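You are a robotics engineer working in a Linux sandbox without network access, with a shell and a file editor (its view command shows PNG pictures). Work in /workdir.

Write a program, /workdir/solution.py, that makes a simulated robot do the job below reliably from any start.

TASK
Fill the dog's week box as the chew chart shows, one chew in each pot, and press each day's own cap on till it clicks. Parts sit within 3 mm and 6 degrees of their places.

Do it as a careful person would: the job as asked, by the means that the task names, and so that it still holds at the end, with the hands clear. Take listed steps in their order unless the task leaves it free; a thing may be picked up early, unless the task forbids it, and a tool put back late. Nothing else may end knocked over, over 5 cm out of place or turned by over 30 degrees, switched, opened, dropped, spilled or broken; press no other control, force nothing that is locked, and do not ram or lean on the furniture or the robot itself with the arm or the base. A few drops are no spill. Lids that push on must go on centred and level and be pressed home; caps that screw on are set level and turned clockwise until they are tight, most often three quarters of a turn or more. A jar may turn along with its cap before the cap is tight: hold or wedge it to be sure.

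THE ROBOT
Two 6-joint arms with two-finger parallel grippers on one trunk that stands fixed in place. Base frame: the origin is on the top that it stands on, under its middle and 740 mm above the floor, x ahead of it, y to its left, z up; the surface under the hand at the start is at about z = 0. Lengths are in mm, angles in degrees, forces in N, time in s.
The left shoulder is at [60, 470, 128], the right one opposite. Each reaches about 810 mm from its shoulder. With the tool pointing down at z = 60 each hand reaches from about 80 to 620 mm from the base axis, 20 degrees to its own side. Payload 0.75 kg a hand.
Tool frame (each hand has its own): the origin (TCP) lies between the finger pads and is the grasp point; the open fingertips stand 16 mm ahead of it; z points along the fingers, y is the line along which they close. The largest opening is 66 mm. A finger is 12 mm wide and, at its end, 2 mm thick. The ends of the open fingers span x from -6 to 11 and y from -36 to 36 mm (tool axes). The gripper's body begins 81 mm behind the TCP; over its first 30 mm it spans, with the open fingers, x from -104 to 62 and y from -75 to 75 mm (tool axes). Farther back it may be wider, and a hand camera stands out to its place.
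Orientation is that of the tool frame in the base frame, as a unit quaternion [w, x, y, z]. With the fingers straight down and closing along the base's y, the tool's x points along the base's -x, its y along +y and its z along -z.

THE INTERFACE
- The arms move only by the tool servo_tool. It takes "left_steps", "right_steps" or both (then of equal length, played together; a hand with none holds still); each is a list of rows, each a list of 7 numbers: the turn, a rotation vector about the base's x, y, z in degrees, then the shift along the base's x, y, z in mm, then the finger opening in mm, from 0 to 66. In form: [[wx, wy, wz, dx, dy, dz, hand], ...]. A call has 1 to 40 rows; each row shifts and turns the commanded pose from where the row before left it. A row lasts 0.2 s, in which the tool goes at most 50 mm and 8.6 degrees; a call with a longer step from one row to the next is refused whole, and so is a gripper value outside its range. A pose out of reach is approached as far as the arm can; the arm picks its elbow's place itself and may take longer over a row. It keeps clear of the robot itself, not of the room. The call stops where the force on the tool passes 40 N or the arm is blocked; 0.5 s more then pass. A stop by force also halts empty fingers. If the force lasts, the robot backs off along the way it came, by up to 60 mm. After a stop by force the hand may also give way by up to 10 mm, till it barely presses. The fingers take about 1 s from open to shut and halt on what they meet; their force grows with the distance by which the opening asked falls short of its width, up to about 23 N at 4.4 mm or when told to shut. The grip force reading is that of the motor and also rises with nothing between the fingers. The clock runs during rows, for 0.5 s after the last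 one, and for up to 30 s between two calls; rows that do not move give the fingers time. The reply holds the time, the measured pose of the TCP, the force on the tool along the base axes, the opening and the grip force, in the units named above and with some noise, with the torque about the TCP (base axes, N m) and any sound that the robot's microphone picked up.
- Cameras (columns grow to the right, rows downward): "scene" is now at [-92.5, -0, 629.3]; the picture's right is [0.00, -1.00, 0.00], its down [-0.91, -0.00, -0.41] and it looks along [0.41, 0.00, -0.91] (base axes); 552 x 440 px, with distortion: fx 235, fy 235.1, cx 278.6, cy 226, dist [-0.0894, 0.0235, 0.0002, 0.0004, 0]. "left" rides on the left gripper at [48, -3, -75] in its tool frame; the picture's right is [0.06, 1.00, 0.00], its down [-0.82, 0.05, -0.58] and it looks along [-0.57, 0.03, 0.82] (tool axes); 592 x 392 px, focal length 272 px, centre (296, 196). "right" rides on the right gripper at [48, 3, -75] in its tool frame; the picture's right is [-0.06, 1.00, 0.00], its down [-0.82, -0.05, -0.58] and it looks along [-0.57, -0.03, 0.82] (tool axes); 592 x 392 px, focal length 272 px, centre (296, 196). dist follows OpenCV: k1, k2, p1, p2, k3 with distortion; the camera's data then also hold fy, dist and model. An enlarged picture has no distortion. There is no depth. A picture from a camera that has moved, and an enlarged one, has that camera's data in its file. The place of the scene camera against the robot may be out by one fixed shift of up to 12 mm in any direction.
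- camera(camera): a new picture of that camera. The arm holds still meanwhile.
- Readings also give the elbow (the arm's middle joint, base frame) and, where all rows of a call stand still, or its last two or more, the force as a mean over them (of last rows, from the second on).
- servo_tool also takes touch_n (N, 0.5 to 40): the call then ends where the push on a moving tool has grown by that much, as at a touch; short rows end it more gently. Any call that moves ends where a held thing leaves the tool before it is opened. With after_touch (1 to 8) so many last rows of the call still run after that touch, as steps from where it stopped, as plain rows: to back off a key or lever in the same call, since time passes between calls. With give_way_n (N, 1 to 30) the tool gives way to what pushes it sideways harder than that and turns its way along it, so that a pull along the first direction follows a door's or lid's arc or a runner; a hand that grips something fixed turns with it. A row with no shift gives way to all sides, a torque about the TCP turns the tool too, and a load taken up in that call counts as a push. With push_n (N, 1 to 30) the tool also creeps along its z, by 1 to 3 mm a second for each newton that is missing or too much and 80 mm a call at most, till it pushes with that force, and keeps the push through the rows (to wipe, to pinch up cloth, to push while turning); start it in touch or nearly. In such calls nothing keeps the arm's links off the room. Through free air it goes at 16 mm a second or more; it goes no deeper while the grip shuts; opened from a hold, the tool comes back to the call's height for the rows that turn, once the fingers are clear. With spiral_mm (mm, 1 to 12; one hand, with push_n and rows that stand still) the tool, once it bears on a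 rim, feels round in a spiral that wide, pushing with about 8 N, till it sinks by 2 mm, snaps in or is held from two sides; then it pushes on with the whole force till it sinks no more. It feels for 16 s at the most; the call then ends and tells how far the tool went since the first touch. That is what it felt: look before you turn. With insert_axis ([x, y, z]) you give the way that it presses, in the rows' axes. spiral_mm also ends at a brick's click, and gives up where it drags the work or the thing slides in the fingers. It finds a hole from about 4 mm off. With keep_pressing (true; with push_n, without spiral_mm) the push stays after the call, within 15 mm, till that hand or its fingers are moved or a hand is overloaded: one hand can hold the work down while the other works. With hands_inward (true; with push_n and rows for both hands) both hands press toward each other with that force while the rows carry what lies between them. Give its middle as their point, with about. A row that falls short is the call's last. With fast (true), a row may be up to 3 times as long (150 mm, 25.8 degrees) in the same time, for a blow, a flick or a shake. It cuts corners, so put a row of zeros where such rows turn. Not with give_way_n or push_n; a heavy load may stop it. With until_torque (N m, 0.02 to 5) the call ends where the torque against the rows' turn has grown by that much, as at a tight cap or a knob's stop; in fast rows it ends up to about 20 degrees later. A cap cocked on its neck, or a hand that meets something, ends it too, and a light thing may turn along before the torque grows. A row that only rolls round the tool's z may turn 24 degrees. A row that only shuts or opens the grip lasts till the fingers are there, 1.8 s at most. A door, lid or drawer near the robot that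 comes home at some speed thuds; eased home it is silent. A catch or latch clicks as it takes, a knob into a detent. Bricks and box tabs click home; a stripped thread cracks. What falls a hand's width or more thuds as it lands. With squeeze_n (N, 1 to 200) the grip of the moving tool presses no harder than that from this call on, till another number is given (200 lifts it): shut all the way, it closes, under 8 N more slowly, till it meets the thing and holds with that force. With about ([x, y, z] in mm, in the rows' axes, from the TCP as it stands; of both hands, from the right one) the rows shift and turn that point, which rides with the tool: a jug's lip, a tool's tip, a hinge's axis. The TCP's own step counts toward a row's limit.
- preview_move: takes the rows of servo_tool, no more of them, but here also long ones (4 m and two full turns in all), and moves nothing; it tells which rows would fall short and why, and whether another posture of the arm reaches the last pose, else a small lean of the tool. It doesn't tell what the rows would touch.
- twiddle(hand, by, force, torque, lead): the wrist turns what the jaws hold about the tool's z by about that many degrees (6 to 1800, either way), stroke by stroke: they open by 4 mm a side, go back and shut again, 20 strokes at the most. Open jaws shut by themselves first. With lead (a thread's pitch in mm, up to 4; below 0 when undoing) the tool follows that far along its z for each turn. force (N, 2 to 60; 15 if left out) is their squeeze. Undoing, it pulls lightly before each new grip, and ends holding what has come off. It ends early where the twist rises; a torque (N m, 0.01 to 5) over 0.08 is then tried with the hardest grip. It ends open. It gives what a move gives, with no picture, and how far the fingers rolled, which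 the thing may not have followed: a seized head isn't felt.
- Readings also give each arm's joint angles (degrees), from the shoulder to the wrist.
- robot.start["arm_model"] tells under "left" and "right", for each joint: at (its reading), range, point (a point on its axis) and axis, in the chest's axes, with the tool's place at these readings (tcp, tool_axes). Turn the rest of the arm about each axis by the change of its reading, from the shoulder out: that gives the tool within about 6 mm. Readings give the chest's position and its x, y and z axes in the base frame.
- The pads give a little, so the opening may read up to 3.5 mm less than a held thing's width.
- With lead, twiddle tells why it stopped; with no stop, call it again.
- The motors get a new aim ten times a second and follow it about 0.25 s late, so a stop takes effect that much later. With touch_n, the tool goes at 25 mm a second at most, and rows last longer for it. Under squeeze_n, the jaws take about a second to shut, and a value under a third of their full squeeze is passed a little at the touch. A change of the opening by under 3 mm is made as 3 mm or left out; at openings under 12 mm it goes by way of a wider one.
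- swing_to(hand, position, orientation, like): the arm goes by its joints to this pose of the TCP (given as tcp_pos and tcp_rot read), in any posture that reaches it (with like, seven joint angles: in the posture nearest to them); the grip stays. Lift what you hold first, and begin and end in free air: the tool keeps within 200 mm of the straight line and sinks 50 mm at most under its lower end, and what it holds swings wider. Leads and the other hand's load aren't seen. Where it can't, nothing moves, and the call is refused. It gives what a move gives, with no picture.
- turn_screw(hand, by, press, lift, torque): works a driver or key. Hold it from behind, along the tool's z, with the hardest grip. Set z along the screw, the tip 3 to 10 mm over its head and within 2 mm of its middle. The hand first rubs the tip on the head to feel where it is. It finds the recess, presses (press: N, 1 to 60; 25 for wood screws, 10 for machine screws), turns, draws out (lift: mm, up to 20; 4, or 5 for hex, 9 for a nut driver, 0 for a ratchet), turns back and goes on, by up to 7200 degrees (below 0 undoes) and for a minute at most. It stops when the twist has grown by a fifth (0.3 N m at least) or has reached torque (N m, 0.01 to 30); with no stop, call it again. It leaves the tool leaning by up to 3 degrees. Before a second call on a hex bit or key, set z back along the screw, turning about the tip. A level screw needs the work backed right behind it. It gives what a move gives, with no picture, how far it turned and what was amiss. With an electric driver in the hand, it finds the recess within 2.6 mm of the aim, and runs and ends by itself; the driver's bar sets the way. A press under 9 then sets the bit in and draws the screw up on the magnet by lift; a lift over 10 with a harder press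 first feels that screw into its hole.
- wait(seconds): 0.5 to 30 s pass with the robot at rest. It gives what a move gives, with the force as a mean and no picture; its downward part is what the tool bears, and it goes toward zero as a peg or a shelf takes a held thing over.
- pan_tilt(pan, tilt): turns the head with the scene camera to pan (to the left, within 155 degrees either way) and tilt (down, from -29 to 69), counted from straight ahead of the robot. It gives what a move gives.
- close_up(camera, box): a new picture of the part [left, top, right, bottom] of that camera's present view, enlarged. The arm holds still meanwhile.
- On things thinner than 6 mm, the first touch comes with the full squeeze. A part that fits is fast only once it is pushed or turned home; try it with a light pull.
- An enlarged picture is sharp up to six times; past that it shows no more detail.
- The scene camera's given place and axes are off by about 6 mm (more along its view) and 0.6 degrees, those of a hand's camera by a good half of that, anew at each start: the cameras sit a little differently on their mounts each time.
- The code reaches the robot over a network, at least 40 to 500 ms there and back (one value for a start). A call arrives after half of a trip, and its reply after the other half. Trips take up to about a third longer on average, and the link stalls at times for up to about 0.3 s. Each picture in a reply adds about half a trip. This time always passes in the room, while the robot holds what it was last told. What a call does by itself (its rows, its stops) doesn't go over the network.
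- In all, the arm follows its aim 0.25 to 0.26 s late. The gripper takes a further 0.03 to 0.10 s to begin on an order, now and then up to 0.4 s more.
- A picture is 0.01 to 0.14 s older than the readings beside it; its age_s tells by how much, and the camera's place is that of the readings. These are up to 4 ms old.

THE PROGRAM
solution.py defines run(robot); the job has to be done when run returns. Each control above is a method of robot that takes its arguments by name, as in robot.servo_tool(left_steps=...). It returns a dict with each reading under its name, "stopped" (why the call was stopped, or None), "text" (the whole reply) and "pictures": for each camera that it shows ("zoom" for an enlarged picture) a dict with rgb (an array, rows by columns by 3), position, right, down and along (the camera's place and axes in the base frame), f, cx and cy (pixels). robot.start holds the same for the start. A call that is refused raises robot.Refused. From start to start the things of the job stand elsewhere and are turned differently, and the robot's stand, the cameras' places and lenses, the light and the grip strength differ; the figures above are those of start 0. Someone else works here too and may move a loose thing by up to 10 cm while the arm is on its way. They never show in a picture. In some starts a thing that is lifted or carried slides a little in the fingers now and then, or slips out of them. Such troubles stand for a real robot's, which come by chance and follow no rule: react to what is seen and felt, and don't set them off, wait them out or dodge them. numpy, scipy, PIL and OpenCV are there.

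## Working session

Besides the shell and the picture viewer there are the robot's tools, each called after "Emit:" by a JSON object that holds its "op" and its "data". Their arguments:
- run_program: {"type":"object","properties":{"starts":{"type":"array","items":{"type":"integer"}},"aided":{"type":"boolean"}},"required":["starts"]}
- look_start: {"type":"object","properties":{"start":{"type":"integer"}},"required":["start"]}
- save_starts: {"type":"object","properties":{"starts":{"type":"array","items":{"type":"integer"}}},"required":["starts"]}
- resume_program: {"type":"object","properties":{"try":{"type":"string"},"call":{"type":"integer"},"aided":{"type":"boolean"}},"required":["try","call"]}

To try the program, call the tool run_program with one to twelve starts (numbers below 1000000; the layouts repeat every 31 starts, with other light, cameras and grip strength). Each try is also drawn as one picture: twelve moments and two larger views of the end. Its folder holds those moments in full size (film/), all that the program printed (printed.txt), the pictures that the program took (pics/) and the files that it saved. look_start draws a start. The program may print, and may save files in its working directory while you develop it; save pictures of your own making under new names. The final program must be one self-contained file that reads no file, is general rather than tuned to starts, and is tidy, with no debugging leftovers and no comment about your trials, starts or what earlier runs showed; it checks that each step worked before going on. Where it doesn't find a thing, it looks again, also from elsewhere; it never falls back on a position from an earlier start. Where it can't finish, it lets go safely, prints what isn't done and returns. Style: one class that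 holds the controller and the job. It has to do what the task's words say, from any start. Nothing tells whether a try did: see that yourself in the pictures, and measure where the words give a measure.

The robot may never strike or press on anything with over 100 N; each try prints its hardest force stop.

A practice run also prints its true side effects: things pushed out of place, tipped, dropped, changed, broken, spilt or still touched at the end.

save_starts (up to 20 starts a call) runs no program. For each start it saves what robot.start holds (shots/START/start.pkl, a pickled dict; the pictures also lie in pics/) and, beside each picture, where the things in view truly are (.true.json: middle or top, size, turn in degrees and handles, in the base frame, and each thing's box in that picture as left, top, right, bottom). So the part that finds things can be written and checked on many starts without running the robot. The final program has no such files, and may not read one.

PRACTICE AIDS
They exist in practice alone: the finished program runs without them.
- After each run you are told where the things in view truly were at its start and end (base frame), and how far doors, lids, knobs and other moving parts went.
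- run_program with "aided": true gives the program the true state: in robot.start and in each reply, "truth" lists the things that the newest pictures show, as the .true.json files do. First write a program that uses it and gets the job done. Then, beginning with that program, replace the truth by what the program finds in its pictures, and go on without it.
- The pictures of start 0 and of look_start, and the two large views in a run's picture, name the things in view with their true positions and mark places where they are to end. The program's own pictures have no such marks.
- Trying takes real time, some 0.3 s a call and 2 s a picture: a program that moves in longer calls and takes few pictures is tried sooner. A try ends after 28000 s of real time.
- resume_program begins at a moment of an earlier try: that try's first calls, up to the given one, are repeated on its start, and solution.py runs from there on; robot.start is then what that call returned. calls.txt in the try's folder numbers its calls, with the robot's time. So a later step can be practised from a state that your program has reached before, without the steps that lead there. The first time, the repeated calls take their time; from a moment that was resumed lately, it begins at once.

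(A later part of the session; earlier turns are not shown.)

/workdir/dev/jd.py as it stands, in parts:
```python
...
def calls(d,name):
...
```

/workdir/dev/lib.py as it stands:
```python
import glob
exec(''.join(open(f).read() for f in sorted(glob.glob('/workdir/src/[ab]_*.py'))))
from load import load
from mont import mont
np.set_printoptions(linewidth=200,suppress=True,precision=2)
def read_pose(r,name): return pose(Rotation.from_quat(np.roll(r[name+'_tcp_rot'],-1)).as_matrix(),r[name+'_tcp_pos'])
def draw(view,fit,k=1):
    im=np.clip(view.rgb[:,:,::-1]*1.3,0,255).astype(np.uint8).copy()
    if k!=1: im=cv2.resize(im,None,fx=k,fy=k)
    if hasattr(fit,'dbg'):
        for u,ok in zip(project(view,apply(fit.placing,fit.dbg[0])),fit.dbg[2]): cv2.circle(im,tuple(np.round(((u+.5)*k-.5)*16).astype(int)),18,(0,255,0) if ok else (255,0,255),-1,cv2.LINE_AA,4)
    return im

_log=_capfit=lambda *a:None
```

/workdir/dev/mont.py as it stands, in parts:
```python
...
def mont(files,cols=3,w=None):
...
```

Emit:
{"op": "run_program", "data": {"starts": [200,201,202,203,204,205,206,207,208,209,210,211], "aided": false}}

```text
start 200: the program ran to its end; ended at 1458 s after 671 calls; force stops 0; side effects: none; picture: runs/023_start200/film.png
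truly, at the start (base frame, mm): week box middle [328.0, -33.0, 18.0], turned -93.0 degrees; flea chew middle [205.0, 302.0, 12.0], turned -118.0 degrees; joint chew middle [224.0, 260.0, 12.0], turned -93.0 degrees; skin chew middle [229.0, 352.0, 12.0], turned -68.0 degrees; joint chew middle [250.0, 310.0, 12.0], turned -43.0 degrees; joint chew middle [246.0, 223.0, 12.0], turned -18.0 degrees; skin chew middle [177.0, 255.0, 12.0], turned 7.0 degrees; joint chew middle [295.0, 311.0, 12.0], turned 32.0 degrees; sunday cap middle [461.0, 0.0, 8.0], turned 170.0 degrees; monday cap middle [248.0, -414.0, 8.0], turned 59.0 degrees; tuesday cap middle [329.0, -371.0, 8.0], turned 160.0 degrees; wednesday cap middle [402.0, -324.0, 8.0], turned 46.0 degrees; thursday cap middle [163.0, -22.0, 8.0], turned -75.0 degrees; friday cap middle [459.0, -138.0, 8.0], turned 28.0 degrees; saturday cap middle [301.0, -267.0, 8.0], turned -131.0 degrees; chew dish middle [237.0, 285.0, 6.0], turned -118.0 degrees
truly, at the end (base frame, mm): week box middle [328.0, -34.0, 18.0], turned -93.0 degrees; sunday cap middle [348.0, 103.0, 36.0], turned 153.0 degrees; monday cap middle [345.0, 57.0, 36.0], turned -155.0 degrees; tuesday cap middle [342.0, 11.0, 36.0], turned -143.0 degrees; wednesday cap middle [340.0, -34.0, 36.0], turned 73.0 degrees; thursday cap middle [337.0, -80.0, 36.0], turned -77.0 degrees; friday cap middle [335.0, -126.0, 36.0], turned 8.0 degrees; saturday cap middle [332.0, -172.0, 36.0], turned -116.0 degrees; chew dish middle [237.0, 285.0, 6.0], turned -118.0 degrees
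The week box is filled and closed.

start 201: the program ran to its end; ended at 1252 s after 714 calls; force stops 0; side effects: none; picture: runs/023_start201/film.png
truly, at the start (base frame, mm): week box middle [330.0, -37.0, 18.0], turned 91.0 degrees; flea chew middle [171.0, 274.0, 12.0], turned -81.0 degrees; joint chew middle [212.0, 252.0, 12.0], turned -56.0 degrees; skin chew middle [160.0, 328.0, 12.0], turned -31.0 degrees; joint chew middle [202.0, 307.0, 12.0], turned -6.0 degrees; joint chew middle [252.0, 237.0, 12.0], turned 19.0 degrees; skin chew middle [178.0, 219.0, 12.0], turned 44.0 degrees; joint chew middle [237.0, 335.0, 12.0], turned 69.0 degrees; sunday cap middle [206.0, 64.0, 8.0], turned -7.0 degrees; monday cap middle [290.0, -381.0, 8.0], turned -175.0 degrees; tuesday cap middle [169.0, -374.0, 8.0], turned -146.0 degrees; wednesday cap middle [167.0, -558.0, 8.0], turned 23.0 degrees; thursday cap middle [170.0, -37.0, 8.0], turned 171.0 degrees; friday cap middle [580.0, -309.0, 8.0], turned 20.0 degrees; saturday cap middle [184.0, -126.0, 8.0], turned 50.0 degrees; chew dish middle [207.0, 280.0, 6.0], turned -81.0 degrees
truly, at the end (base frame, mm): week box middle [328.0, -37.0, 18.0], turned 91.0 degrees; sunday cap middle [319.0, -175.0, 36.0], turned -19.0 degrees; monday cap middle [318.0, -129.0, 36.0], turned -129.0 degrees; tuesday cap middle [317.0, -83.0, 36.0], turned -130.0 degrees; wednesday cap middle [316.0, -37.0, 36.0], turned 175.0 degrees; thursday cap middle [315.0, 9.0, 36.0], turned 171.0 degrees; friday cap middle [314.0, 55.0, 36.0], turned 82.0 degrees; saturday cap middle [313.0, 101.0, 36.0], turned 51.0 degrees; chew dish middle [207.0, 280.0, 6.0], turned -81.0 degrees
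The week box is filled and closed.

start 202: the program ran to its end; ended at 1364 s after 644 calls; force stops 0; side effects: none; picture: runs/023_start202/film.png
truly, at the start (base frame, mm): week box middle [327.0, -28.0, 18.0], turned -89.0 degrees; flea chew middle [194.0, 279.0, 12.0], turned -87.0 degrees; joint chew middle [232.0, 253.0, 12.0], turned -62.0 degrees; skin chew middle [189.0, 334.0, 12.0], turned -37.0 degrees; joint chew middle [228.0, 309.0, 12.0], turned -12.0 degrees; joint chew middle [270.0, 233.0, 12.0], turned 13.0 degrees; skin chew middle [195.0, 224.0, 12.0], turned 38.0 degrees; joint chew middle [266.0, 333.0, 12.0], turned 63.0 degrees; sunday cap middle [183.0, -153.0, 8.0], turned -122.0 degrees; monday cap middle [465.0, -220.0, 8.0], turned 34.0 degrees; tuesday cap middle [204.0, 32.0, 8.0], turned 117.0 degrees; wednesday cap middle [241.0, -441.0, 8.0], turned -14.0 degrees; thursday cap middle [545.0, -404.0, 8.0], turned -29.0 degrees; friday cap middle [450.0, -435.0, 8.0], turned -20.0 degrees; saturday cap middle [221.0, -276.0, 8.0], turned -4.0 degrees; chew dish middle [230.0, 281.0, 6.0], turned -87.0 degrees
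truly, at the end (base frame, mm): week box middle [328.0, -28.0, 18.0], turned -89.0 degrees; sunday cap middle [338.0, 110.0, 36.0], turned -136.0 degrees; monday cap middle [339.0, 64.0, 36.0], turned 95.0 degrees; tuesday cap middle [339.0, 18.0, 36.0], turned 119.0 degrees; wednesday cap middle [340.0, -28.0, 36.0], turned 30.0 degrees; thursday cap middle [340.0, -74.0, 36.0], turned 31.0 degrees; friday cap middle [341.0, -120.0, 36.0], turned 55.0 degrees; saturday cap middle [341.0, -166.0, 36.0], turned -2.0 degrees; chew dish middle [230.0, 281.0, 6.0], turned -87.0 degrees
The week box is filled and closed.

start 203: the program ran to its end; ended at 1425 s after 733 calls; force stops 0; side effects: none; picture: runs/023_start203/film.png
truly, at the start (base frame, mm): week box middle [321.0, -88.0, 18.0], turned 96.0 degrees; flea chew middle [161.0, 230.0, 12.0], turned -94.0 degrees; joint chew middle [195.0, 199.0, 12.0], turned -69.0 degrees; skin chew middle [163.0, 285.0, 12.0], turned -44.0 degrees; joint chew middle [199.0, 255.0, 12.0], turned -19.0 degrees; joint chew middle [231.0, 174.0, 12.0], turned 6.0 degrees; skin chew middle [154.0, 175.0, 12.0], turned 31.0 degrees; joint chew middle [239.0, 274.0, 12.0], turned 56.0 degrees; sunday cap middle [362.0, -354.0, 8.0], turned 0.0 degrees; monday cap middle [440.0, -346.0, 8.0], turned -83.0 degrees; tuesday cap middle [88.0, -305.0, 8.0], turned -164.0 degrees; wednesday cap middle [275.0, -543.0, 8.0], turned 168.0 degrees; thursday cap middle [215.0, -58.0, 8.0], turned -20.0 degrees; friday cap middle [196.0, -373.0, 8.0], turned 118.0 degrees; saturday cap middle [185.0, -156.0, 8.0], turned -106.0 degrees; chew dish middle [197.0, 227.0, 6.0], turned -94.0 degrees
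truly, at the end (base frame, mm): week box middle [314.0, -93.0, 18.0], turned 94.0 degrees; skin chew middle [296.0, -1.0, 22.0], turned -58.0 degrees; joint chew middle [296.0, 44.0, 22.0], turned -17.0 degrees; joint chew middle [300.0, -48.0, 22.0], turned -3.0 degrees; sunday cap middle [311.0, -231.0, 36.0], turned 34.0 degrees; monday cap middle [308.0, -185.0, 36.0], turned 0.0 degrees; tuesday cap middle [305.0, -140.0, 36.0], turned -174.0 degrees; wednesday cap middle [302.0, -94.0, 36.0], turned -99.0 degrees; thursday cap middle [299.0, -48.0, 36.0], turned 14.0 degrees; friday cap middle [296.0, -2.0, 36.0], turned 136.0 degrees; saturday cap middle [294.0, 44.0, 36.0], turned -101.0 degrees; chew dish middle [197.0, 227.0, 6.0], turned -94.0 degrees
Trying again: the left arm stopped: stopped in row 4 (left hand): the held thing left the tool; the commanded pose is now the measured one.
The week box is filled and closed.

start 204: the program ran to its end; ended at 1489 s after 693 calls; force stops 0; side effects: none; picture: runs/023_start204/film.png
truly, at the start (base frame, mm): week box middle [301.0, 60.0, 18.0], turned -83.0 degrees; flea chew middle [241.0, 381.0, 12.0], turned -77.0 degrees; joint chew middle [284.0, 363.0, 12.0], turned -52.0 degrees; skin chew middle [227.0, 435.0, 12.0], turned -27.0 degrees; joint chew middle [270.0, 417.0, 12.0], turned -2.0 degrees; joint chew middle [325.0, 350.0, 12.0], turned 23.0 degrees; skin chew middle [252.0, 327.0, 12.0], turned 48.0 degrees; joint chew middle [303.0, 447.0, 12.0], turned 73.0 degrees; sunday cap middle [324.0, -173.0, 8.0], turned -122.0 degrees; monday cap middle [522.0, -326.0, 8.0], turned 54.0 degrees; tuesday cap middle [85.0, -231.0, 8.0], turned -145.0 degrees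; wednesday cap middle [328.0, -374.0, 8.0], turned -99.0 degrees; thursday cap middle [530.0, -198.0, 8.0], turned 76.0 degrees; friday cap middle [412.0, -216.0, 8.0], turned 44.0 degrees; saturday cap middle [306.0, -275.0, 8.0], turned -40.0 degrees; chew dish middle [276.0, 390.0, 6.0], turned -77.0 degrees
truly, at the end (base frame, mm): week box middle [300.0, 60.0, 18.0], turned -83.0 degrees; sunday cap middle [294.0, 198.0, 36.0], turned -115.0 degrees; monday cap middle [300.0, 153.0, 36.0], turned 105.0 degrees; tuesday cap middle [306.0, 107.0, 36.0], turned -152.0 degrees; wednesday cap middle [312.0, 61.0, 36.0], turned -61.0 degrees; thursday cap middle [318.0, 16.0, 36.0], turned -173.0 degrees; friday cap middle [324.0, -30.0, 36.0], turned 80.0 degrees; saturday cap middle [330.0, -75.0, 36.0], turned -17.0 degrees; chew dish middle [276.0, 390.0, 6.0], turned -77.0 degrees
The week box is filled and closed.

start 205: the program ran to its end; ended at 1160 s after 693 calls; force stops 0; side effects: none; picture: runs/023_start205/film.png
truly, at the start (base frame, mm): week box middle [325.0, 7.0, 18.0], turned -91.0 degrees; flea chew middle [316.0, 376.0, 12.0], turned -116.0 degrees; joint chew middle [337.0, 334.0, 12.0], turned -91.0 degrees; skin chew middle [338.0, 426.0, 12.0], turned -66.0 degrees; joint chew middle [361.0, 385.0, 12.0], turned -41.0 degrees; joint chew middle [361.0, 298.0, 12.0], turned -16.0 degrees; skin chew middle [290.0, 327.0, 12.0], turned 9.0 degrees; joint chew middle [405.0, 388.0, 12.0], turned 34.0 degrees; sunday cap middle [63.0, -167.0, 8.0], turned 133.0 degrees; monday cap middle [367.0, -247.0, 8.0], turned 32.0 degrees; tuesday cap middle [469.0, -295.0, 8.0], turned -7.0 degrees; wednesday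 cap middle [193.0, 60.0, 8.0], turned -84.0 degrees; thursday cap middle [447.0, -147.0, 8.0], turned 82.0 degrees; friday cap middle [291.0, -290.0, 8.0], turned -50.0 degrees; saturday cap middle [155.0, -107.0, 8.0], turned 90.0 degrees; chew dish middle [349.0, 360.0, 6.0], turned -116.0 degrees
truly, at the end (base frame, mm): week box middle [325.0, 7.0, 18.0], turned -91.0 degrees; sunday cap middle [340.0, 145.0, 36.0], turned 86.0 degrees; monday cap middle [339.0, 99.0, 36.0], turned 59.0 degrees; tuesday cap middle [338.0, 53.0, 36.0], turned 6.0 degrees; wednesday cap middle [337.0, 7.0, 36.0], turned -71.0 degrees; thursday cap middle [336.0, -39.0, 36.0], turned 157.0 degrees; friday cap middle [335.0, -85.0, 36.0], turned -22.0 degrees; saturday cap middle [334.0, -131.0, 36.0], turned 73.0 degrees; chew dish middle [349.0, 360.0, 6.0], turned -116.0 degrees
The week box is filled and closed.

start 206: the program ran to its end; ended at 1107 s after 632 calls; force stops 0; side effects: none; picture: runs/023_start206/film.png
truly, at the start (base frame, mm): week box middle [254.0, -36.0, 18.0], turned 159.0 degrees; flea chew middle [154.0, 264.0, 12.0], turned -63.0 degrees; joint chew middle [199.0, 256.0, 12.0], turned -38.0 degrees; skin chew middle [127.0, 312.0, 12.0], turned -13.0 degrees; joint chew middle [173.0, 306.0, 12.0], turned 12.0 degrees; joint chew middle [242.0, 253.0, 12.0], turned 37.0 degrees; skin chew middle [177.0, 214.0, 12.0], turned 62.0 degrees; joint chew middle [198.0, 343.0, 12.0], turned 87.0 degrees; sunday cap middle [270.0, -475.0, 8.0], turned -134.0 degrees; monday cap middle [414.0, -202.0, 8.0], turned 7.0 degrees; tuesday cap middle [122.0, -277.0, 8.0], turned -40.0 degrees; wednesday cap middle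 [307.0, -573.0, 8.0], turned 34.0 degrees; thursday cap middle [225.0, -377.0, 8.0], turned -42.0 degrees; friday cap middle [364.0, -310.0, 8.0], turned -73.0 degrees; saturday cap middle [504.0, -442.0, 8.0], turned 130.0 degrees; chew dish middle [186.0, 281.0, 6.0], turned -63.0 degrees
truly, at the end (base frame, mm): week box middle [254.0, -39.0, 18.0], turned 160.0 degrees; flea chew middle [378.0, -98.0, 22.0], turned -5.0 degrees; skin chew middle [163.0, -19.0, 22.0], turned 55.0 degrees; joint chew middle [336.0, -81.0, 22.0], turned -25.0 degrees; sunday cap middle [379.0, -98.0, 36.0], turned -125.0 degrees; monday cap middle [336.0, -82.0, 36.0], turned -71.0 degrees; tuesday cap middle [293.0, -66.0, 36.0], turned -105.0 degrees; wednesday cap middle [249.0, -50.0, 36.0], turned 58.0 degrees; thursday cap middle [206.0, -34.0, 36.0], turned 58.0 degrees; friday cap middle [163.0, -18.0, 36.0], turned 26.0 degrees; saturday cap middle [120.0, -2.0, 36.0], turned 142.0 degrees; chew dish middle [186.0, 281.0, 6.0], turned -63.0 degrees
The week box is filled and closed.

start 207: the program ran to its end; ended at 1510 s after 719 calls; force stops 0; side effects: none; picture: runs/023_start207/film.png
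truly, at the start (base frame, mm): week box middle [337.0, -78.0, 18.0], turned 97.0 degrees; flea chew middle [286.0, 263.0, 12.0], turned -64.0 degrees; joint chew middle [331.0, 254.0, 12.0], turned -39.0 degrees; skin chew middle [260.0, 311.0, 12.0], turned -14.0 degrees; joint chew middle [306.0, 304.0, 12.0], turned 11.0 degrees; joint chew middle [374.0, 250.0, 12.0], turned 36.0 degrees; skin chew middle [308.0, 212.0, 12.0], turned 61.0 degrees; joint chew middle [331.0, 341.0, 12.0], turned 86.0 degrees; sunday cap middle [392.0, -329.0, 8.0], turned 52.0 degrees; monday cap middle [498.0, -408.0, 8.0], turned 56.0 degrees; tuesday cap middle [133.0, -15.0, 8.0], turned 130.0 degrees; wednesday cap middle [276.0, -380.0, 8.0], turned 38.0 degrees; thursday cap middle [216.0, -81.0, 8.0], turned -54.0 degrees; friday cap middle [191.0, -366.0, 8.0], turned 174.0 degrees; saturday cap middle [294.0, -542.0, 8.0], turned 91.0 degrees; chew chart middle [560.0, -1.0, 133.0], turned -85.0 degrees
truly, at the end (base frame, mm): week box middle [336.0, -78.0, 18.0], turned 97.0 degrees; joint chew middle [307.0, 57.0, 22.0], turned -76.0 degrees; skin chew middle [329.0, -125.0, 22.0], turned -52.0 degrees; joint chew middle [319.0, -32.0, 22.0], turned -28.0 degrees; joint chew middle [323.0, -80.0, 22.0], turned -32.0 degrees; skin chew middle [312.0, 12.0, 22.0], turned 66.0 degrees; joint chew middle [335.0, -170.0, 22.0], turned -14.0 degrees; sunday cap middle [341.0, -216.0, 36.0], turned 90.0 degrees; monday cap middle [335.0, -170.0, 36.0], turned 109.0 degrees; tuesday cap middle [330.0, -125.0, 36.0], turned 107.0 degrees; wednesday cap middle [324.0, -79.0, 36.0], turned 91.0 degrees; thursday cap middle [318.0, -33.0, 36.0], turned -46.0 degrees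; friday cap middle [312.0, 12.0, 36.0], turned -164.0 degrees; saturday cap middle [307.0, 58.0, 36.0], turned 173.0 degrees; chew dish middle [318.0, 279.0, 6.0], turned -64.0 degrees
The week box is filled and closed.

start 208: the program ran to its end; ended at 1654 s after 789 calls; force stops 0; side effects: none; picture: runs/023_start208/film.png
truly, at the start (base frame, mm): week box middle [300.0, 67.0, 18.0], turned -83.0 degrees; flea chew middle [224.0, 372.0, 12.0], turned -93.0 degrees; joint chew middle [259.0, 342.0, 12.0], turned -68.0 degrees; skin chew middle [225.0, 427.0, 12.0], turned -43.0 degrees; joint chew middle [261.0, 398.0, 12.0], turned -18.0 degrees; joint chew middle [294.0, 318.0, 12.0], turned 7.0 degrees; skin chew middle [218.0, 317.0, 12.0], turned 32.0 degrees; joint chew middle [301.0, 418.0, 12.0], turned 57.0 degrees; sunday cap middle [349.0, -215.0, 8.0], turned 81.0 degrees; monday cap middle [283.0, -324.0, 8.0], turned 5.0 degrees; tuesday cap middle [193.0, -424.0, 8.0], turned 160.0 degrees; wednesday cap middle [158.0, -225.0, 8.0], turned -38.0 degrees; thursday cap middle [266.0, -173.0, 8.0], turned -9.0 degrees; friday cap middle [77.0, -43.0, 8.0], turned 4.0 degrees; saturday cap middle [172.0, 1.0, 8.0], turned -157.0 degrees; chew chart middle [542.0, -15.0, 133.0], turned -77.0 degrees
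truly, at the end (base frame, mm): week box middle [300.0, 67.0, 18.0], turned -83.0 degrees; sunday cap middle [296.0, 205.0, 36.0], turned 104.0 degrees; monday cap middle [301.0, 159.0, 36.0], turned 43.0 degrees; tuesday cap middle [306.0, 114.0, 36.0], turned -117.0 degrees; wednesday cap middle [312.0, 68.0, 36.0], turned 48.0 degrees; thursday cap middle [317.0, 22.0, 36.0], turned 29.0 degrees; friday cap middle [322.0, -23.0, 36.0], turned 85.0 degrees; saturday cap middle [328.0, -69.0, 36.0], turned -165.0 degrees; chew dish middle [259.0, 370.0, 6.0], turned -93.0 degrees
Trying again: the wednesday cap does not go over its pot.
The week box is filled and closed.

start 209: the program ran to its end; ended at 1272 s after 658 calls; force stops 0; side effects: none; picture: runs/023_start209/film.png
truly, at the start (base frame, mm): week box middle [325.0, -38.0, 18.0], turned -93.0 degrees; flea chew middle [230.0, 279.0, 12.0], turned -85.0 degrees; joint chew middle [270.0, 254.0, 12.0], turned -60.0 degrees; skin chew middle [223.0, 334.0, 12.0], turned -35.0 degrees; joint chew middle [264.0, 310.0, 12.0], turned -10.0 degrees; joint chew middle [308.0, 236.0, 12.0], turned 15.0 degrees; skin chew middle [233.0, 224.0, 12.0], turned 40.0 degrees; joint chew middle [300.0, 335.0, 12.0], turned 65.0 degrees; sunday cap middle [150.0, -69.0, 8.0], turned 49.0 degrees; monday cap middle [452.0, -247.0, 8.0], turned -18.0 degrees; tuesday cap middle [178.0, -185.0, 8.0], turned 36.0 degrees; wednesday cap middle [395.0, -474.0, 8.0], turned -165.0 degrees; thursday cap middle [291.0, -265.0, 8.0], turned 63.0 degrees; friday cap middle [130.0, -317.0, 8.0], turned 162.0 degrees; saturday cap middle [454.0, -356.0, 8.0], turned 165.0 degrees; chew chart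 middle [581.0, 54.0, 133.0], turned -98.0 degrees
truly, at the end (base frame, mm): week box middle [325.0, -39.0, 18.0], turned -93.0 degrees; sunday cap middle [343.0, 99.0, 36.0], turned 46.0 degrees; monday cap middle [341.0, 53.0, 36.0], turned -5.0 degrees; tuesday cap middle [339.0, 7.0, 36.0], turned 49.0 degrees; wednesday cap middle [337.0, -39.0, 36.0], turned -109.0 degrees; thursday cap middle [335.0, -85.0, 36.0], turned 91.0 degrees; friday cap middle [333.0, -131.0, 36.0], turned 175.0 degrees; saturday cap middle [331.0, -177.0, 36.0], turned -151.0 degrees; chew dish middle [266.0, 282.0, 6.0], turned -85.0 degrees
Trying again: the joint chew is not where it was.
The week box is filled and closed.

start 210: the program ran to its end; ended at 1189 s after 698 calls; force stops 0; side effects: none; picture: runs/023_start210/film.png
truly, at the start (base frame, mm): week box middle [313.0, -17.0, 18.0], turned -104.0 degrees; flea chew middle [220.0, 303.0, 12.0], turned -81.0 degrees; joint chew middle [261.0, 282.0, 12.0], turned -56.0 degrees; skin chew middle [209.0, 357.0, 12.0], turned -31.0 degrees; joint chew middle [251.0, 337.0, 12.0], turned -6.0 degrees; joint chew middle [301.0, 266.0, 12.0], turned 19.0 degrees; skin chew middle [227.0, 249.0, 12.0], turned 44.0 degrees; joint chew middle [286.0, 365.0, 12.0], turned 69.0 degrees; sunday cap middle [323.0, -236.0, 8.0], turned 68.0 degrees; monday cap middle [296.0, -346.0, 8.0], turned -101.0 degrees; tuesday cap middle [56.0, -261.0, 8.0], turned -90.0 degrees; wednesday cap middle [190.0, -375.0, 8.0], turned 5.0 degrees; thursday cap middle [386.0, -325.0, 8.0], turned 129.0 degrees; friday cap middle [389.0, -402.0, 8.0], turned 10.0 degrees; saturday cap middle [108.0,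 -26.0, 8.0], turned -145.0 degrees; chew chart middle [539.0, -25.0, 133.0], turned -94.0 degrees
truly, at the end (base frame, mm): week box middle [314.0, -17.0, 18.0], turned -103.0 degrees; sunday cap middle [357.0, 115.0, 36.0], turned 55.0 degrees; monday cap middle [347.0, 70.0, 36.0], turned -11.0 degrees; tuesday cap middle [336.0, 25.0, 36.0], turned -149.0 degrees; wednesday cap middle [325.0, -19.0, 36.0], turned 37.0 degrees; thursday cap middle [314.0, -64.0, 36.0], turned -154.0 degrees; friday cap middle [304.0, -109.0, 36.0], turned 72.0 degrees; saturday cap middle [293.0, -154.0, 36.0], turned -114.0 degrees; chew dish middle [255.0, 309.0, 6.0], turned -81.0 degrees
Trying again: the joint chew is not where it was.
The week box is filled and closed.

start 211: the program ran to its end; ended at 1278 s after 702 calls; force stops 0; side effects: none; picture: runs/023_start211/film.png
truly, at the start (base frame, mm): week box middle [336.0, -32.0, 18.0], turned -91.0 degrees; flea chew middle [154.0, 171.0, 12.0], turned -93.0 degrees; joint chew middle [189.0, 140.0, 12.0], turned -68.0 degrees; skin chew middle [155.0, 226.0, 12.0], turned -43.0 degrees; joint chew middle [191.0, 196.0, 12.0], turned -18.0 degrees; joint chew middle [225.0, 116.0, 12.0], turned 7.0 degrees; skin chew middle [149.0, 116.0, 12.0], turned 32.0 degrees; joint chew middle [232.0, 216.0, 12.0], turned 57.0 degrees; sunday cap middle [259.0, -504.0, 8.0], turned -134.0 degrees; monday cap middle [236.0, -272.0, 8.0], turned 170.0 degrees; tuesday cap middle [181.0, -33.0, 8.0], turned -149.0 degrees; wednesday cap middle [377.0, -396.0, 8.0], turned 126.0 degrees; thursday cap middle [243.0, -138.0, 8.0], turned -108.0 degrees; friday cap middle [372.0, -276.0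, 8.0], turned 32.0 degrees; saturday cap middle [80.0, -89.0, 8.0], turned -39.0 degrees; chew chart middle [559.0, 45.0, 133.0], turned -107.0 degrees
truly, at the end (base frame, mm): week box middle [336.0, -32.0, 18.0], turned -91.0 degrees; sunday cap middle [351.0, 106.0, 36.0], turned -30.0 degrees; monday cap middle [350.0, 60.0, 36.0], turned -101.0 degrees; tuesday cap middle [349.0, 14.0, 36.0], turned -150.0 degrees; wednesday cap middle [348.0, -32.0, 36.0], turned 169.0 degrees; thursday cap middle [347.0, -78.0, 36.0], turned -64.0 degrees; friday cap middle [346.0, -124.0, 36.0], turned 106.0 degrees; saturday cap middle [344.0, -170.0, 36.0], turned -10.0 degrees
Trying again: the joint chew is not where it was.
The week box is filled and closed.
```

```bash
cd /workdir; ls runs/023_start203 runs/023_start203/film; ls runs/023_start203/pics | wc -l; head -5 runs/023_start203/calls.txt; cat dev/mont.py dev/seq.py dev/load.py
```

```text
runs/023_start203:
calls.txt
film
film.png
pics
printed.txt
solution.py

runs/023_start203/film:
00_0s.png
01_48s.png
02_103s.png
03_149s.png
04_212s.png
05_339s.png
06_478s.png
07_742s.png
08_870s.png
09_1019s.png
10_1257s.png
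11_1425s.png
578
1 5.2 s servo_tool
2 5.5 s camera
3 10.6 s servo_tool
4 10.9 s camera
5 12.5 s pan_tilt
import sys,cv2,numpy as np
def mont(files,cols=3,w=None):
    ims=[cv2.imread(f) if isinstance(f,str) else f for f in files]
    if w: ims=[cv2.resize(i,(w,int(i.shape[0]*w/i.shape[1])),interpolation=cv2.INTER_AREA) for i in ims]
    H=max(i.shape[0] for i in ims); W=max(i.shape[1] for i in ims)
    out=np.zeros((H*((len(ims)+cols-1)//cols),W*cols,3),np.uint8)
    for k,i in enumerate(ims):
        y,x=k//cols*H,k%cols*W
        out[y:y+i.shape[0],x:x+i.shape[1]]=i
        if isinstance(files[k],str): cv2.putText(out,files[k].split('/')[-1][:-4],(x+3,y+14),0,0.45,(0,255,255),1)
    return out
if __name__=='__main__':
    cols=int(sys.argv[1]); w=int(sys.argv[2]) or None
    cv2.imwrite('dev/m.png',mont(sys.argv[3:],cols,w))
# seq.py run first last : log lines, forces and the held cap's truth between two calls
import sys,re
from lib import *
d,a,b=sys.argv[1],int(sys.argv[2]),int(sys.argv[3]);L=load(d,False);T={}
for l in open(d+'/dev.txt'):
    m=re.match(r'\[(\d+)\] (.*)',l)
    if m and not m[2].startswith(('fit wood','scene fit','route')): T.setdefault(int(m[1]),[]).append(re.sub(r'\s+',' ',m[2])[:95])
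key=sys.argv[4] if len(sys.argv)>4 else None
for n in range(a,b+1):
    c,k,r,_=L[n];s=''
    if c=='servo_tool':
        arm='left' if 'left_steps' in k else 'right';s=f"{len(k[arm+'_steps'])}r p={np.array(r[arm+'_tcp_pos'])} F={np.array(r[arm+'_force']).round()} w={r[arm+'_gripper_width']}"
    elif key:
        s=' '.join(f"T{t['centre']} t{t['tilt']}" for t in r.get('truth',[]) if key in t['name'])
    if s or n in T: print(n,re.sub(r'\s+',' ',s),'|'.join(T.get(n,[])))
import pickle,glob,cv2,os
def load(d,pics=True):
    L=pickle.load(open(d+'/log.pkl','rb'))
    if not pics: return L
    F=sorted(glob.glob(d+'/pics/*.png'),key=lambda f:int(os.path.basename(f).split('_')[0]))
    st=[f for f in F if os.path.basename(f).startswith('000_')]; F=[f for f in F if f not in st]
    n=sum(len(l[2]['pictures']) for l in L[1:]); F=F[len(F)-n:]
    for c,p in L[0][2]['pictures'].items():
        f=f'{d}/pics/000_{c}.png'
        if os.path.exists(f): p['rgb']=cv2.imread(f)[:,:,::-1].copy()
    for l in L[1:]:
        for c,p in l[2]['pictures'].items():
            f=F.pop(0); assert f.endswith(f'_{c}.png'),(f,c); p['rgb']=cv2.imread(f)[:,:,::-1].copy(); p['file']=f
    return L
```

View /workdir/runs/023_start203/film.png

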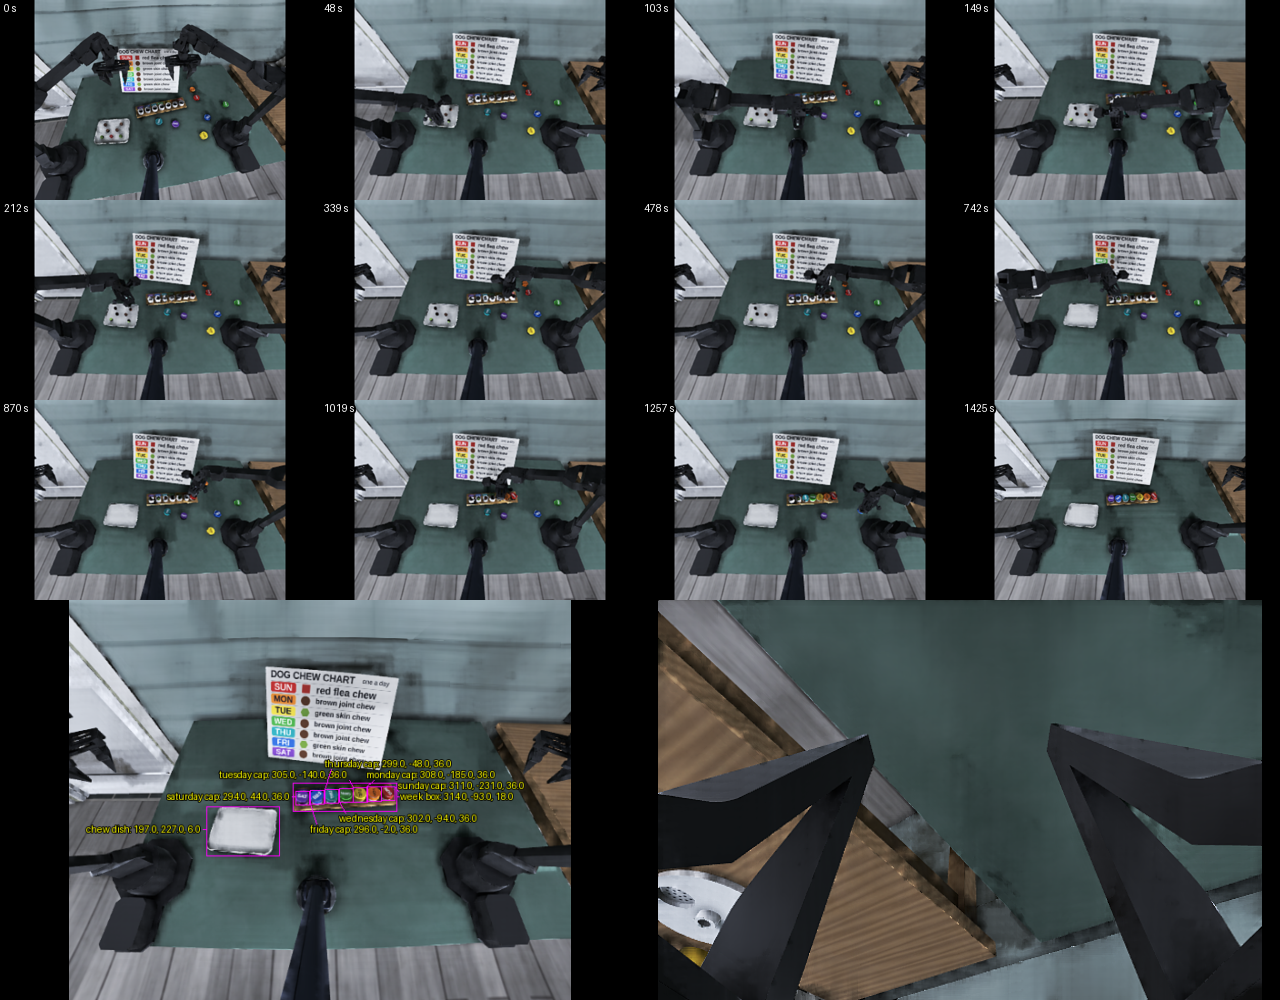

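```bash
cd /workdir && ls runs/023_start209/pics | head -30 | tr '\n' ' '; echo; cat runs/023_start209/printed.txt; cat runs/023_start209/pics/010*.json | head -c 900; echo; sed -n 1,60p runs/023_start209/calls.txt | awk '{printf "%s:%s ", $1, substr($4,1,3)}'; grep -v "servo_tool$\|camera$\|close_up$\|pan_tilt$" runs/023_start20[389]/calls.txt | head
```

```text
000_left.json 000_left.png 000_right.json 000_right.png 000_scene.json 000_scene.png 003_left.json 003_left.png 006_right.json 006_right.png 008_zoom.json 008_zoom.png 009_zoom.json 009_zoom.png 010_zoom.json 010_zoom.png 011_zoom.json 011_zoom.png 012_zoom.json 012_zoom.png 013_zoom.json 013_zoom.png 016_left.json 016_left.png 018_left.json 018_left.png 021_zoom.json 021_zoom.png 031_left.json 031_left.png 
Trying again: the joint chew is not where it was.
The week box is filled and closed.
{"position": [-84.4, -0.1, 636.2], "right": [-0.0018, -1.0, 0.0], "down": [-0.8657, 0.0016, -0.5006], "along": [0.5006, -0.0009, -0.8657], "f": 495.6, "cx": -60.8, "cy": 463.2, "age_s": 0.091}
1:ser 2:cam 3:ser 4:cam 5:pan 6:clo 7:clo 8:clo 9:clo 10:clo 11:clo 12:ser 13:cam 14:ser 15:cam 16:ser 17:clo 18:ser 19:ser 20:ser 21:ser 22:ser 23:ser 24:cam 25:ser 26:ser 27:ser 28:ser 29:ser 30:ser 31:ser 32:ser 33:clo 34:clo 35:clo 36:clo 37:clo 38:clo 39:ser 40:cam 41:ser 42:cam 43:ser 44:ser 45:clo 46:clo 47:clo 48:clo 49:clo 50:clo 51:ser 52:cam 53:ser 54:cam 55:ser 56:clo 57:ser 58:ser 59:ser 60:ser 
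```

```bash
cd /workdir && cat > dev/steps.py <<'E'
# steps.py rundir : the calls of an unaided run between surveys, in short
import sys,re,glob,os
def steps(d):
    C=[l.split() for l in open(d+'/calls.txt')];s=''.join({'servo_tool':'s','camera':'C','close_up':'z','pan_tilt':'p'}[c[3]] for c in C)
    F=sorted([f for f in glob.glob(d+'/pics/*.png') if not os.path.basename(f).startswith('000_')],key=lambda f:int(os.path.basename(f).split('_')[0]))
    idx=[i+1 for i,c in enumerate(s) if c in 'Cz'];F=F[len(F)-len(idx):]
    return s,dict(zip(idx,F)),[float(c[1]) for c in C]
if __name__=='__main__':
    for d in sys.argv[1:]:
        s,P,T=steps(d);ns=[m.start() for m in re.finditer('zzzzzz',s)];print(d,len(P))
        print(' '.join(f'{a+1}({b-a})' for a,b in zip(ns,ns[1:]+[len(s)])))
E
python3 dev/steps.py runs/023_start{203,208,209,210,211}
```

```text
runs/023_start203 286
6(22) 28(27) 55(42) 97(26) 123(54) 177(28) 205(38) 243(35) 278(38) 316(41) 357(46) 403(44) 447(42) 489(51) 540(42) 582(47) 629(50) 679(49) 728(6)
runs/023_start208 307
6(57) 63(40) 103(39) 142(46) 188(36) 224(38) 262(37) 299(50) 349(43) 392(49) 441(68) 509(53) 562(26) 588(55) 643(26) 669(43) 712(26) 738(46) 784(6)
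runs/023_start209 260
6(27) 33(12) 45(39) 84(28) 112(40) 152(34) 186(33) 219(37) 256(38) 294(46) 340(48) 388(43) 431(41) 472(50) 522(44) 566(46) 612(41) 653(6)
runs/023_start210 274
6(28) 34(12) 46(39) 85(42) 127(35) 162(40) 202(46) 248(50) 298(39) 337(42) 379(49) 428(47) 475(47) 522(48) 570(50) 620(25) 645(48) 693(6)
runs/023_start211 278
6(12) 18(45) 63(41) 104(56) 160(42) 202(47) 249(38) 287(50) 337(44) 381(39) 420(49) 469(48) 517(47) 564(61) 625(25) 650(47) 697(6)
```

```bash
cd /workdir && cat > dev/show.py <<'E'
# show.py cols width run:call ... : pictures of an unaided run
import sys,cv2,numpy as np
from steps import steps
from mont import mont
ims=[]
for a in sys.argv[3:]:
    d,n=a.split(':');s,P,T=steps('runs/'+d)
    for k in ([int(n)] if '-' not in n else [k for k in range(int(n.split('-')[0]),int(n.split('-')[1])+1) if k in P]):
        im=cv2.imread(P[k]);im=(255*np.clip(im/230,0,1)**.75).astype(np.uint8);cv2.putText(im,f'{d[9:]}:{k}',(5,30),0,1,(0,255,255),2);ims.append(im)
cv2.imwrite('dev/m.png',mont(ims,int(sys.argv[1]),int(sys.argv[2])))
E
python3 dev/show.py 4 380 023_start209:36 023_start209:40 023_start209:42 023_start209:48 023_start210:37 023_start210:41 023_start210:43 023_start210:49 023_start211:9 023_start211:13 023_start211:15 023_start211:21
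```

```text
(no output)
```

View /workdir/dev/m.png

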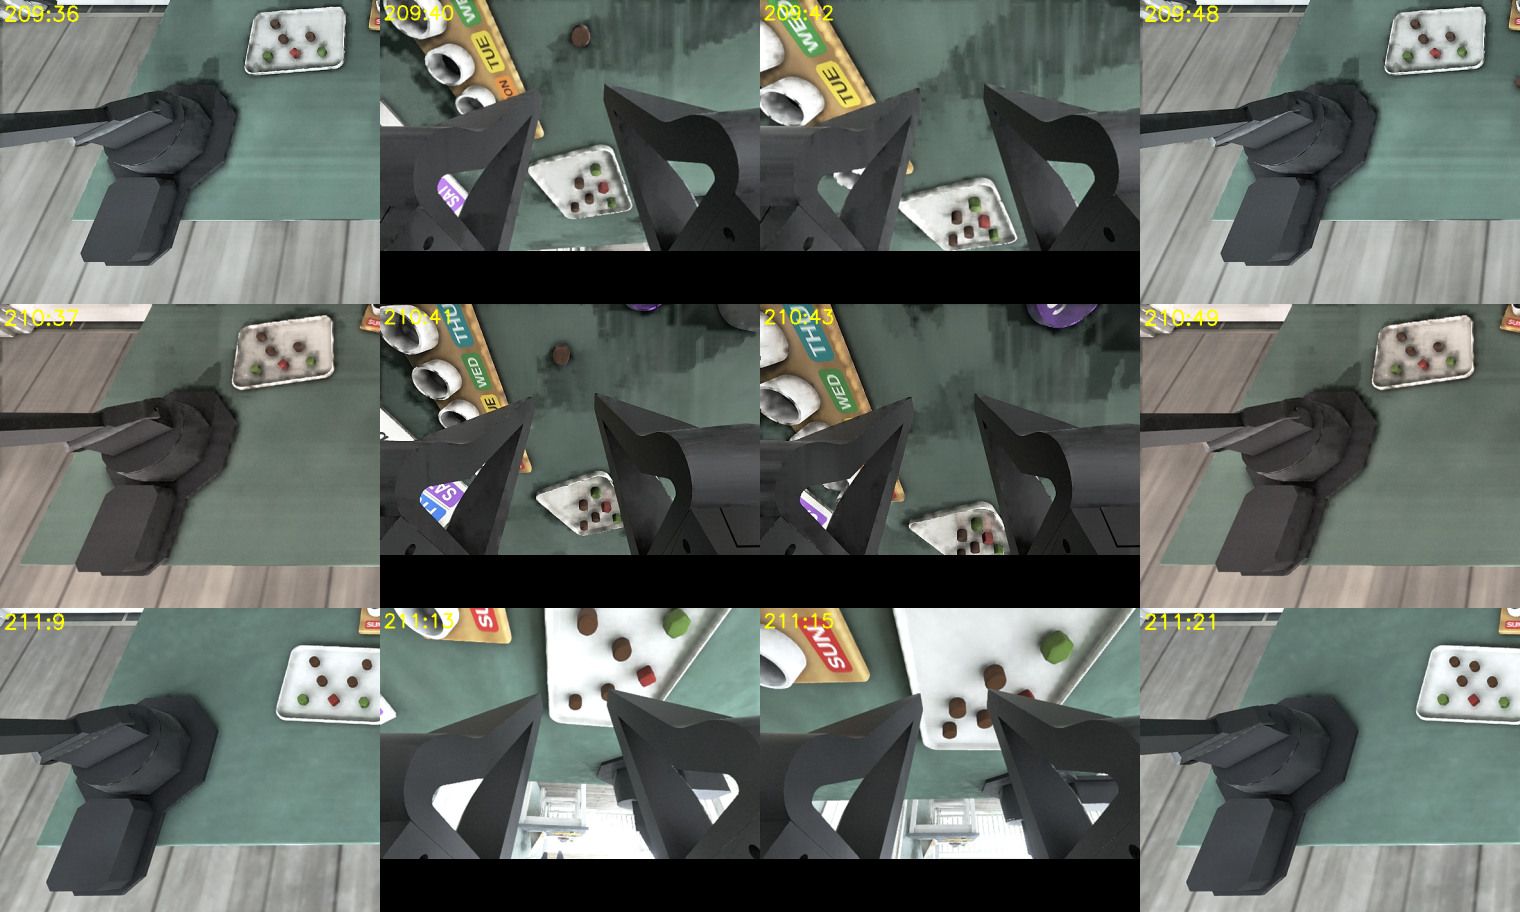

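```bash
cd /workdir && python3 - <<'E'
import sys;sys.path.insert(0,'dev')
from steps import steps
s,P,T=steps('runs/023_start203')
import re
ns=[m.start() for m in re.finditer('zzzzzz',s)]
for a,b in zip(ns,ns[1:]+[len(s)]): print(a+7,s[a+6:b],round(T[a]))
s,P,T=steps('runs/023_start208')
ns=[m.start() for m in re.finditer('zzzzzz',s)]
for a,b in list(zip(ns,ns[1:]+[len(s)]))[7:]: print(a+7,s[a+6:b],round(T[a]))
E
```

```text
12 sCsCszszssssssss 13
34 sCszszsssssCsssssssss 61
61 sCsCszssssssCsCsCssCsCsCsCsCsCsssCss 123
103 sCszssssssCsssssssss 201
129 sCszsssssCsCsCsCssCsCsCsCsCsCsCsCsCsCsCsCssssCss 261
183 sCszszssssssCsssssssss 354
211 sCszssssssssCsCsCssCsCsCsCsssCss 418
249 sCszsssssCsCsCsssCsCssCsssCss 489
284 sCszssssssCsCsCsssCsCssCsCsssCss 559
322 sCszszssssssCsCsCsssCsssCsssCsssCss 632
363 sCszssssssCsCsCsssCsCsssCsCssCsCsssssCss 710
409 sCszssssssCsCsCsCssCssssCssCssssssssss 796
453 sCszssssssCsCsCsCsCsCssssCssCsssssss 882
495 sCszsssssCsCsCsssCsCsCsCsssCssssCssCsssssssss 963
546 sCszsssssCsCsssCsssCssssCssCssssssss 1061
588 sCszssssssssCsCsCsCsCsssCssssCssCssssssss 1145
635 sCszsssssCsCsCsssCsCsCsCsssCssssCssCssssssss 1235
685 sCszsssssCsCsCsssCsCsCsssCssssCssCsssssssss 1330
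734  1423
305 sCsCszssssssCsCsssCsCsCsCssssCssCsCsssssssss 619
355 sCszsssssCsCsCsCsCsssCssssCssCsssssss 722
398 sCszsssssCsCssCsCsCsssCssssCssCsCssssssssss 813
447 sCszsssssssCsCssCsCsCsCsCsssCsssCsCsssCssCsCsssCssCsCsssssssss 915
515 sCszsssssssCsCsCsssCsCsCsCsCsssCssssCssCsssssss 1059
568 sCszssssssCsssssssss 1168
594 sCszssssssCsCsCsCsCsCsCsCsCsCsssCssssCssCssssssss 1230
649 sCszssssssCsssssssss 1340
675 sCszsssssssCsCssCsCsCssssCssCsCssssss 1401
718 sCszssssssCsssssssss 1492
744 sCszsssssssCsCsCsCsCsCssssCssCsCssssssss 1552
790  1650
```

```bash
cd /workdir && python3 dev/show.py 4 380 023_start203:13-19 023_start203:29 023_start203:35-40 023_start203:46 && sed -n 18,28p runs/023_start203/calls.txt
```

```text
Traceback (most recent call last):
  File "/workdir/dev/show.py", line 9, in <module>
    im=cv2.imread(P[k]);im=(255*np.clip(im/230,0,1)**.75).astype(np.uint8);cv2.putText(im,f'{d[9:]}:{k}',(5,30),0,1,(0,255,255),2);ims.append(im)
                  ~^^^
KeyError: 46
```

View /workdir/dev/m.png

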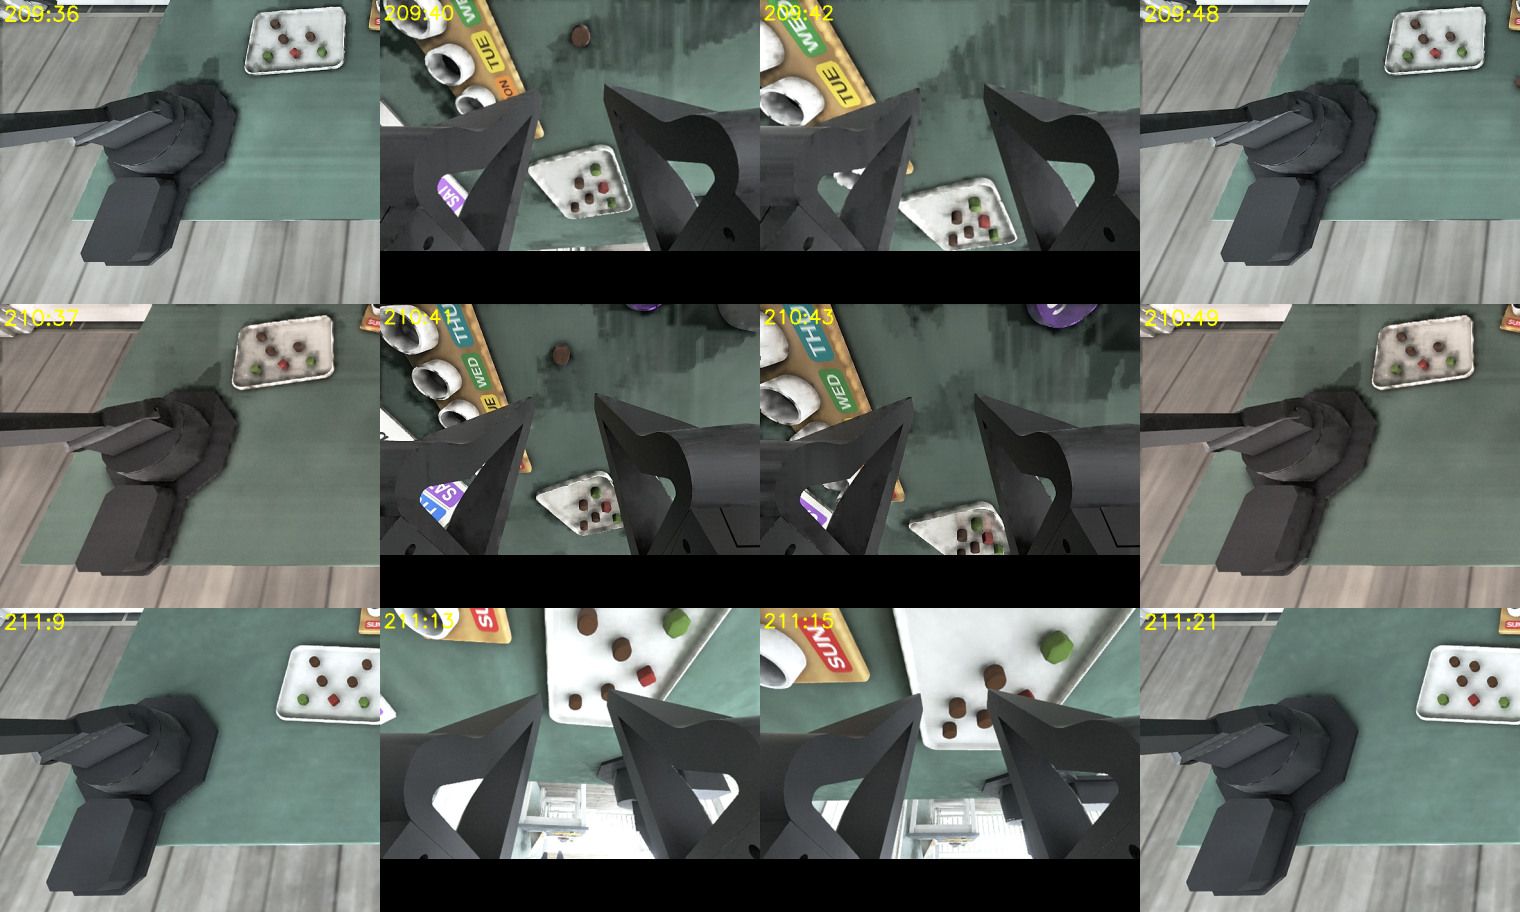

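```bash
cd /workdir && python3 dev/show.py 4 380 023_start203:17-19 023_start203:35-37 023_start203:130-176 && python3 - <<'E'
import cv2
im=cv2.imread('/workdir/dev/m.png');print(im.shape)
E
```

```text
(1506, 1520, 3)
```

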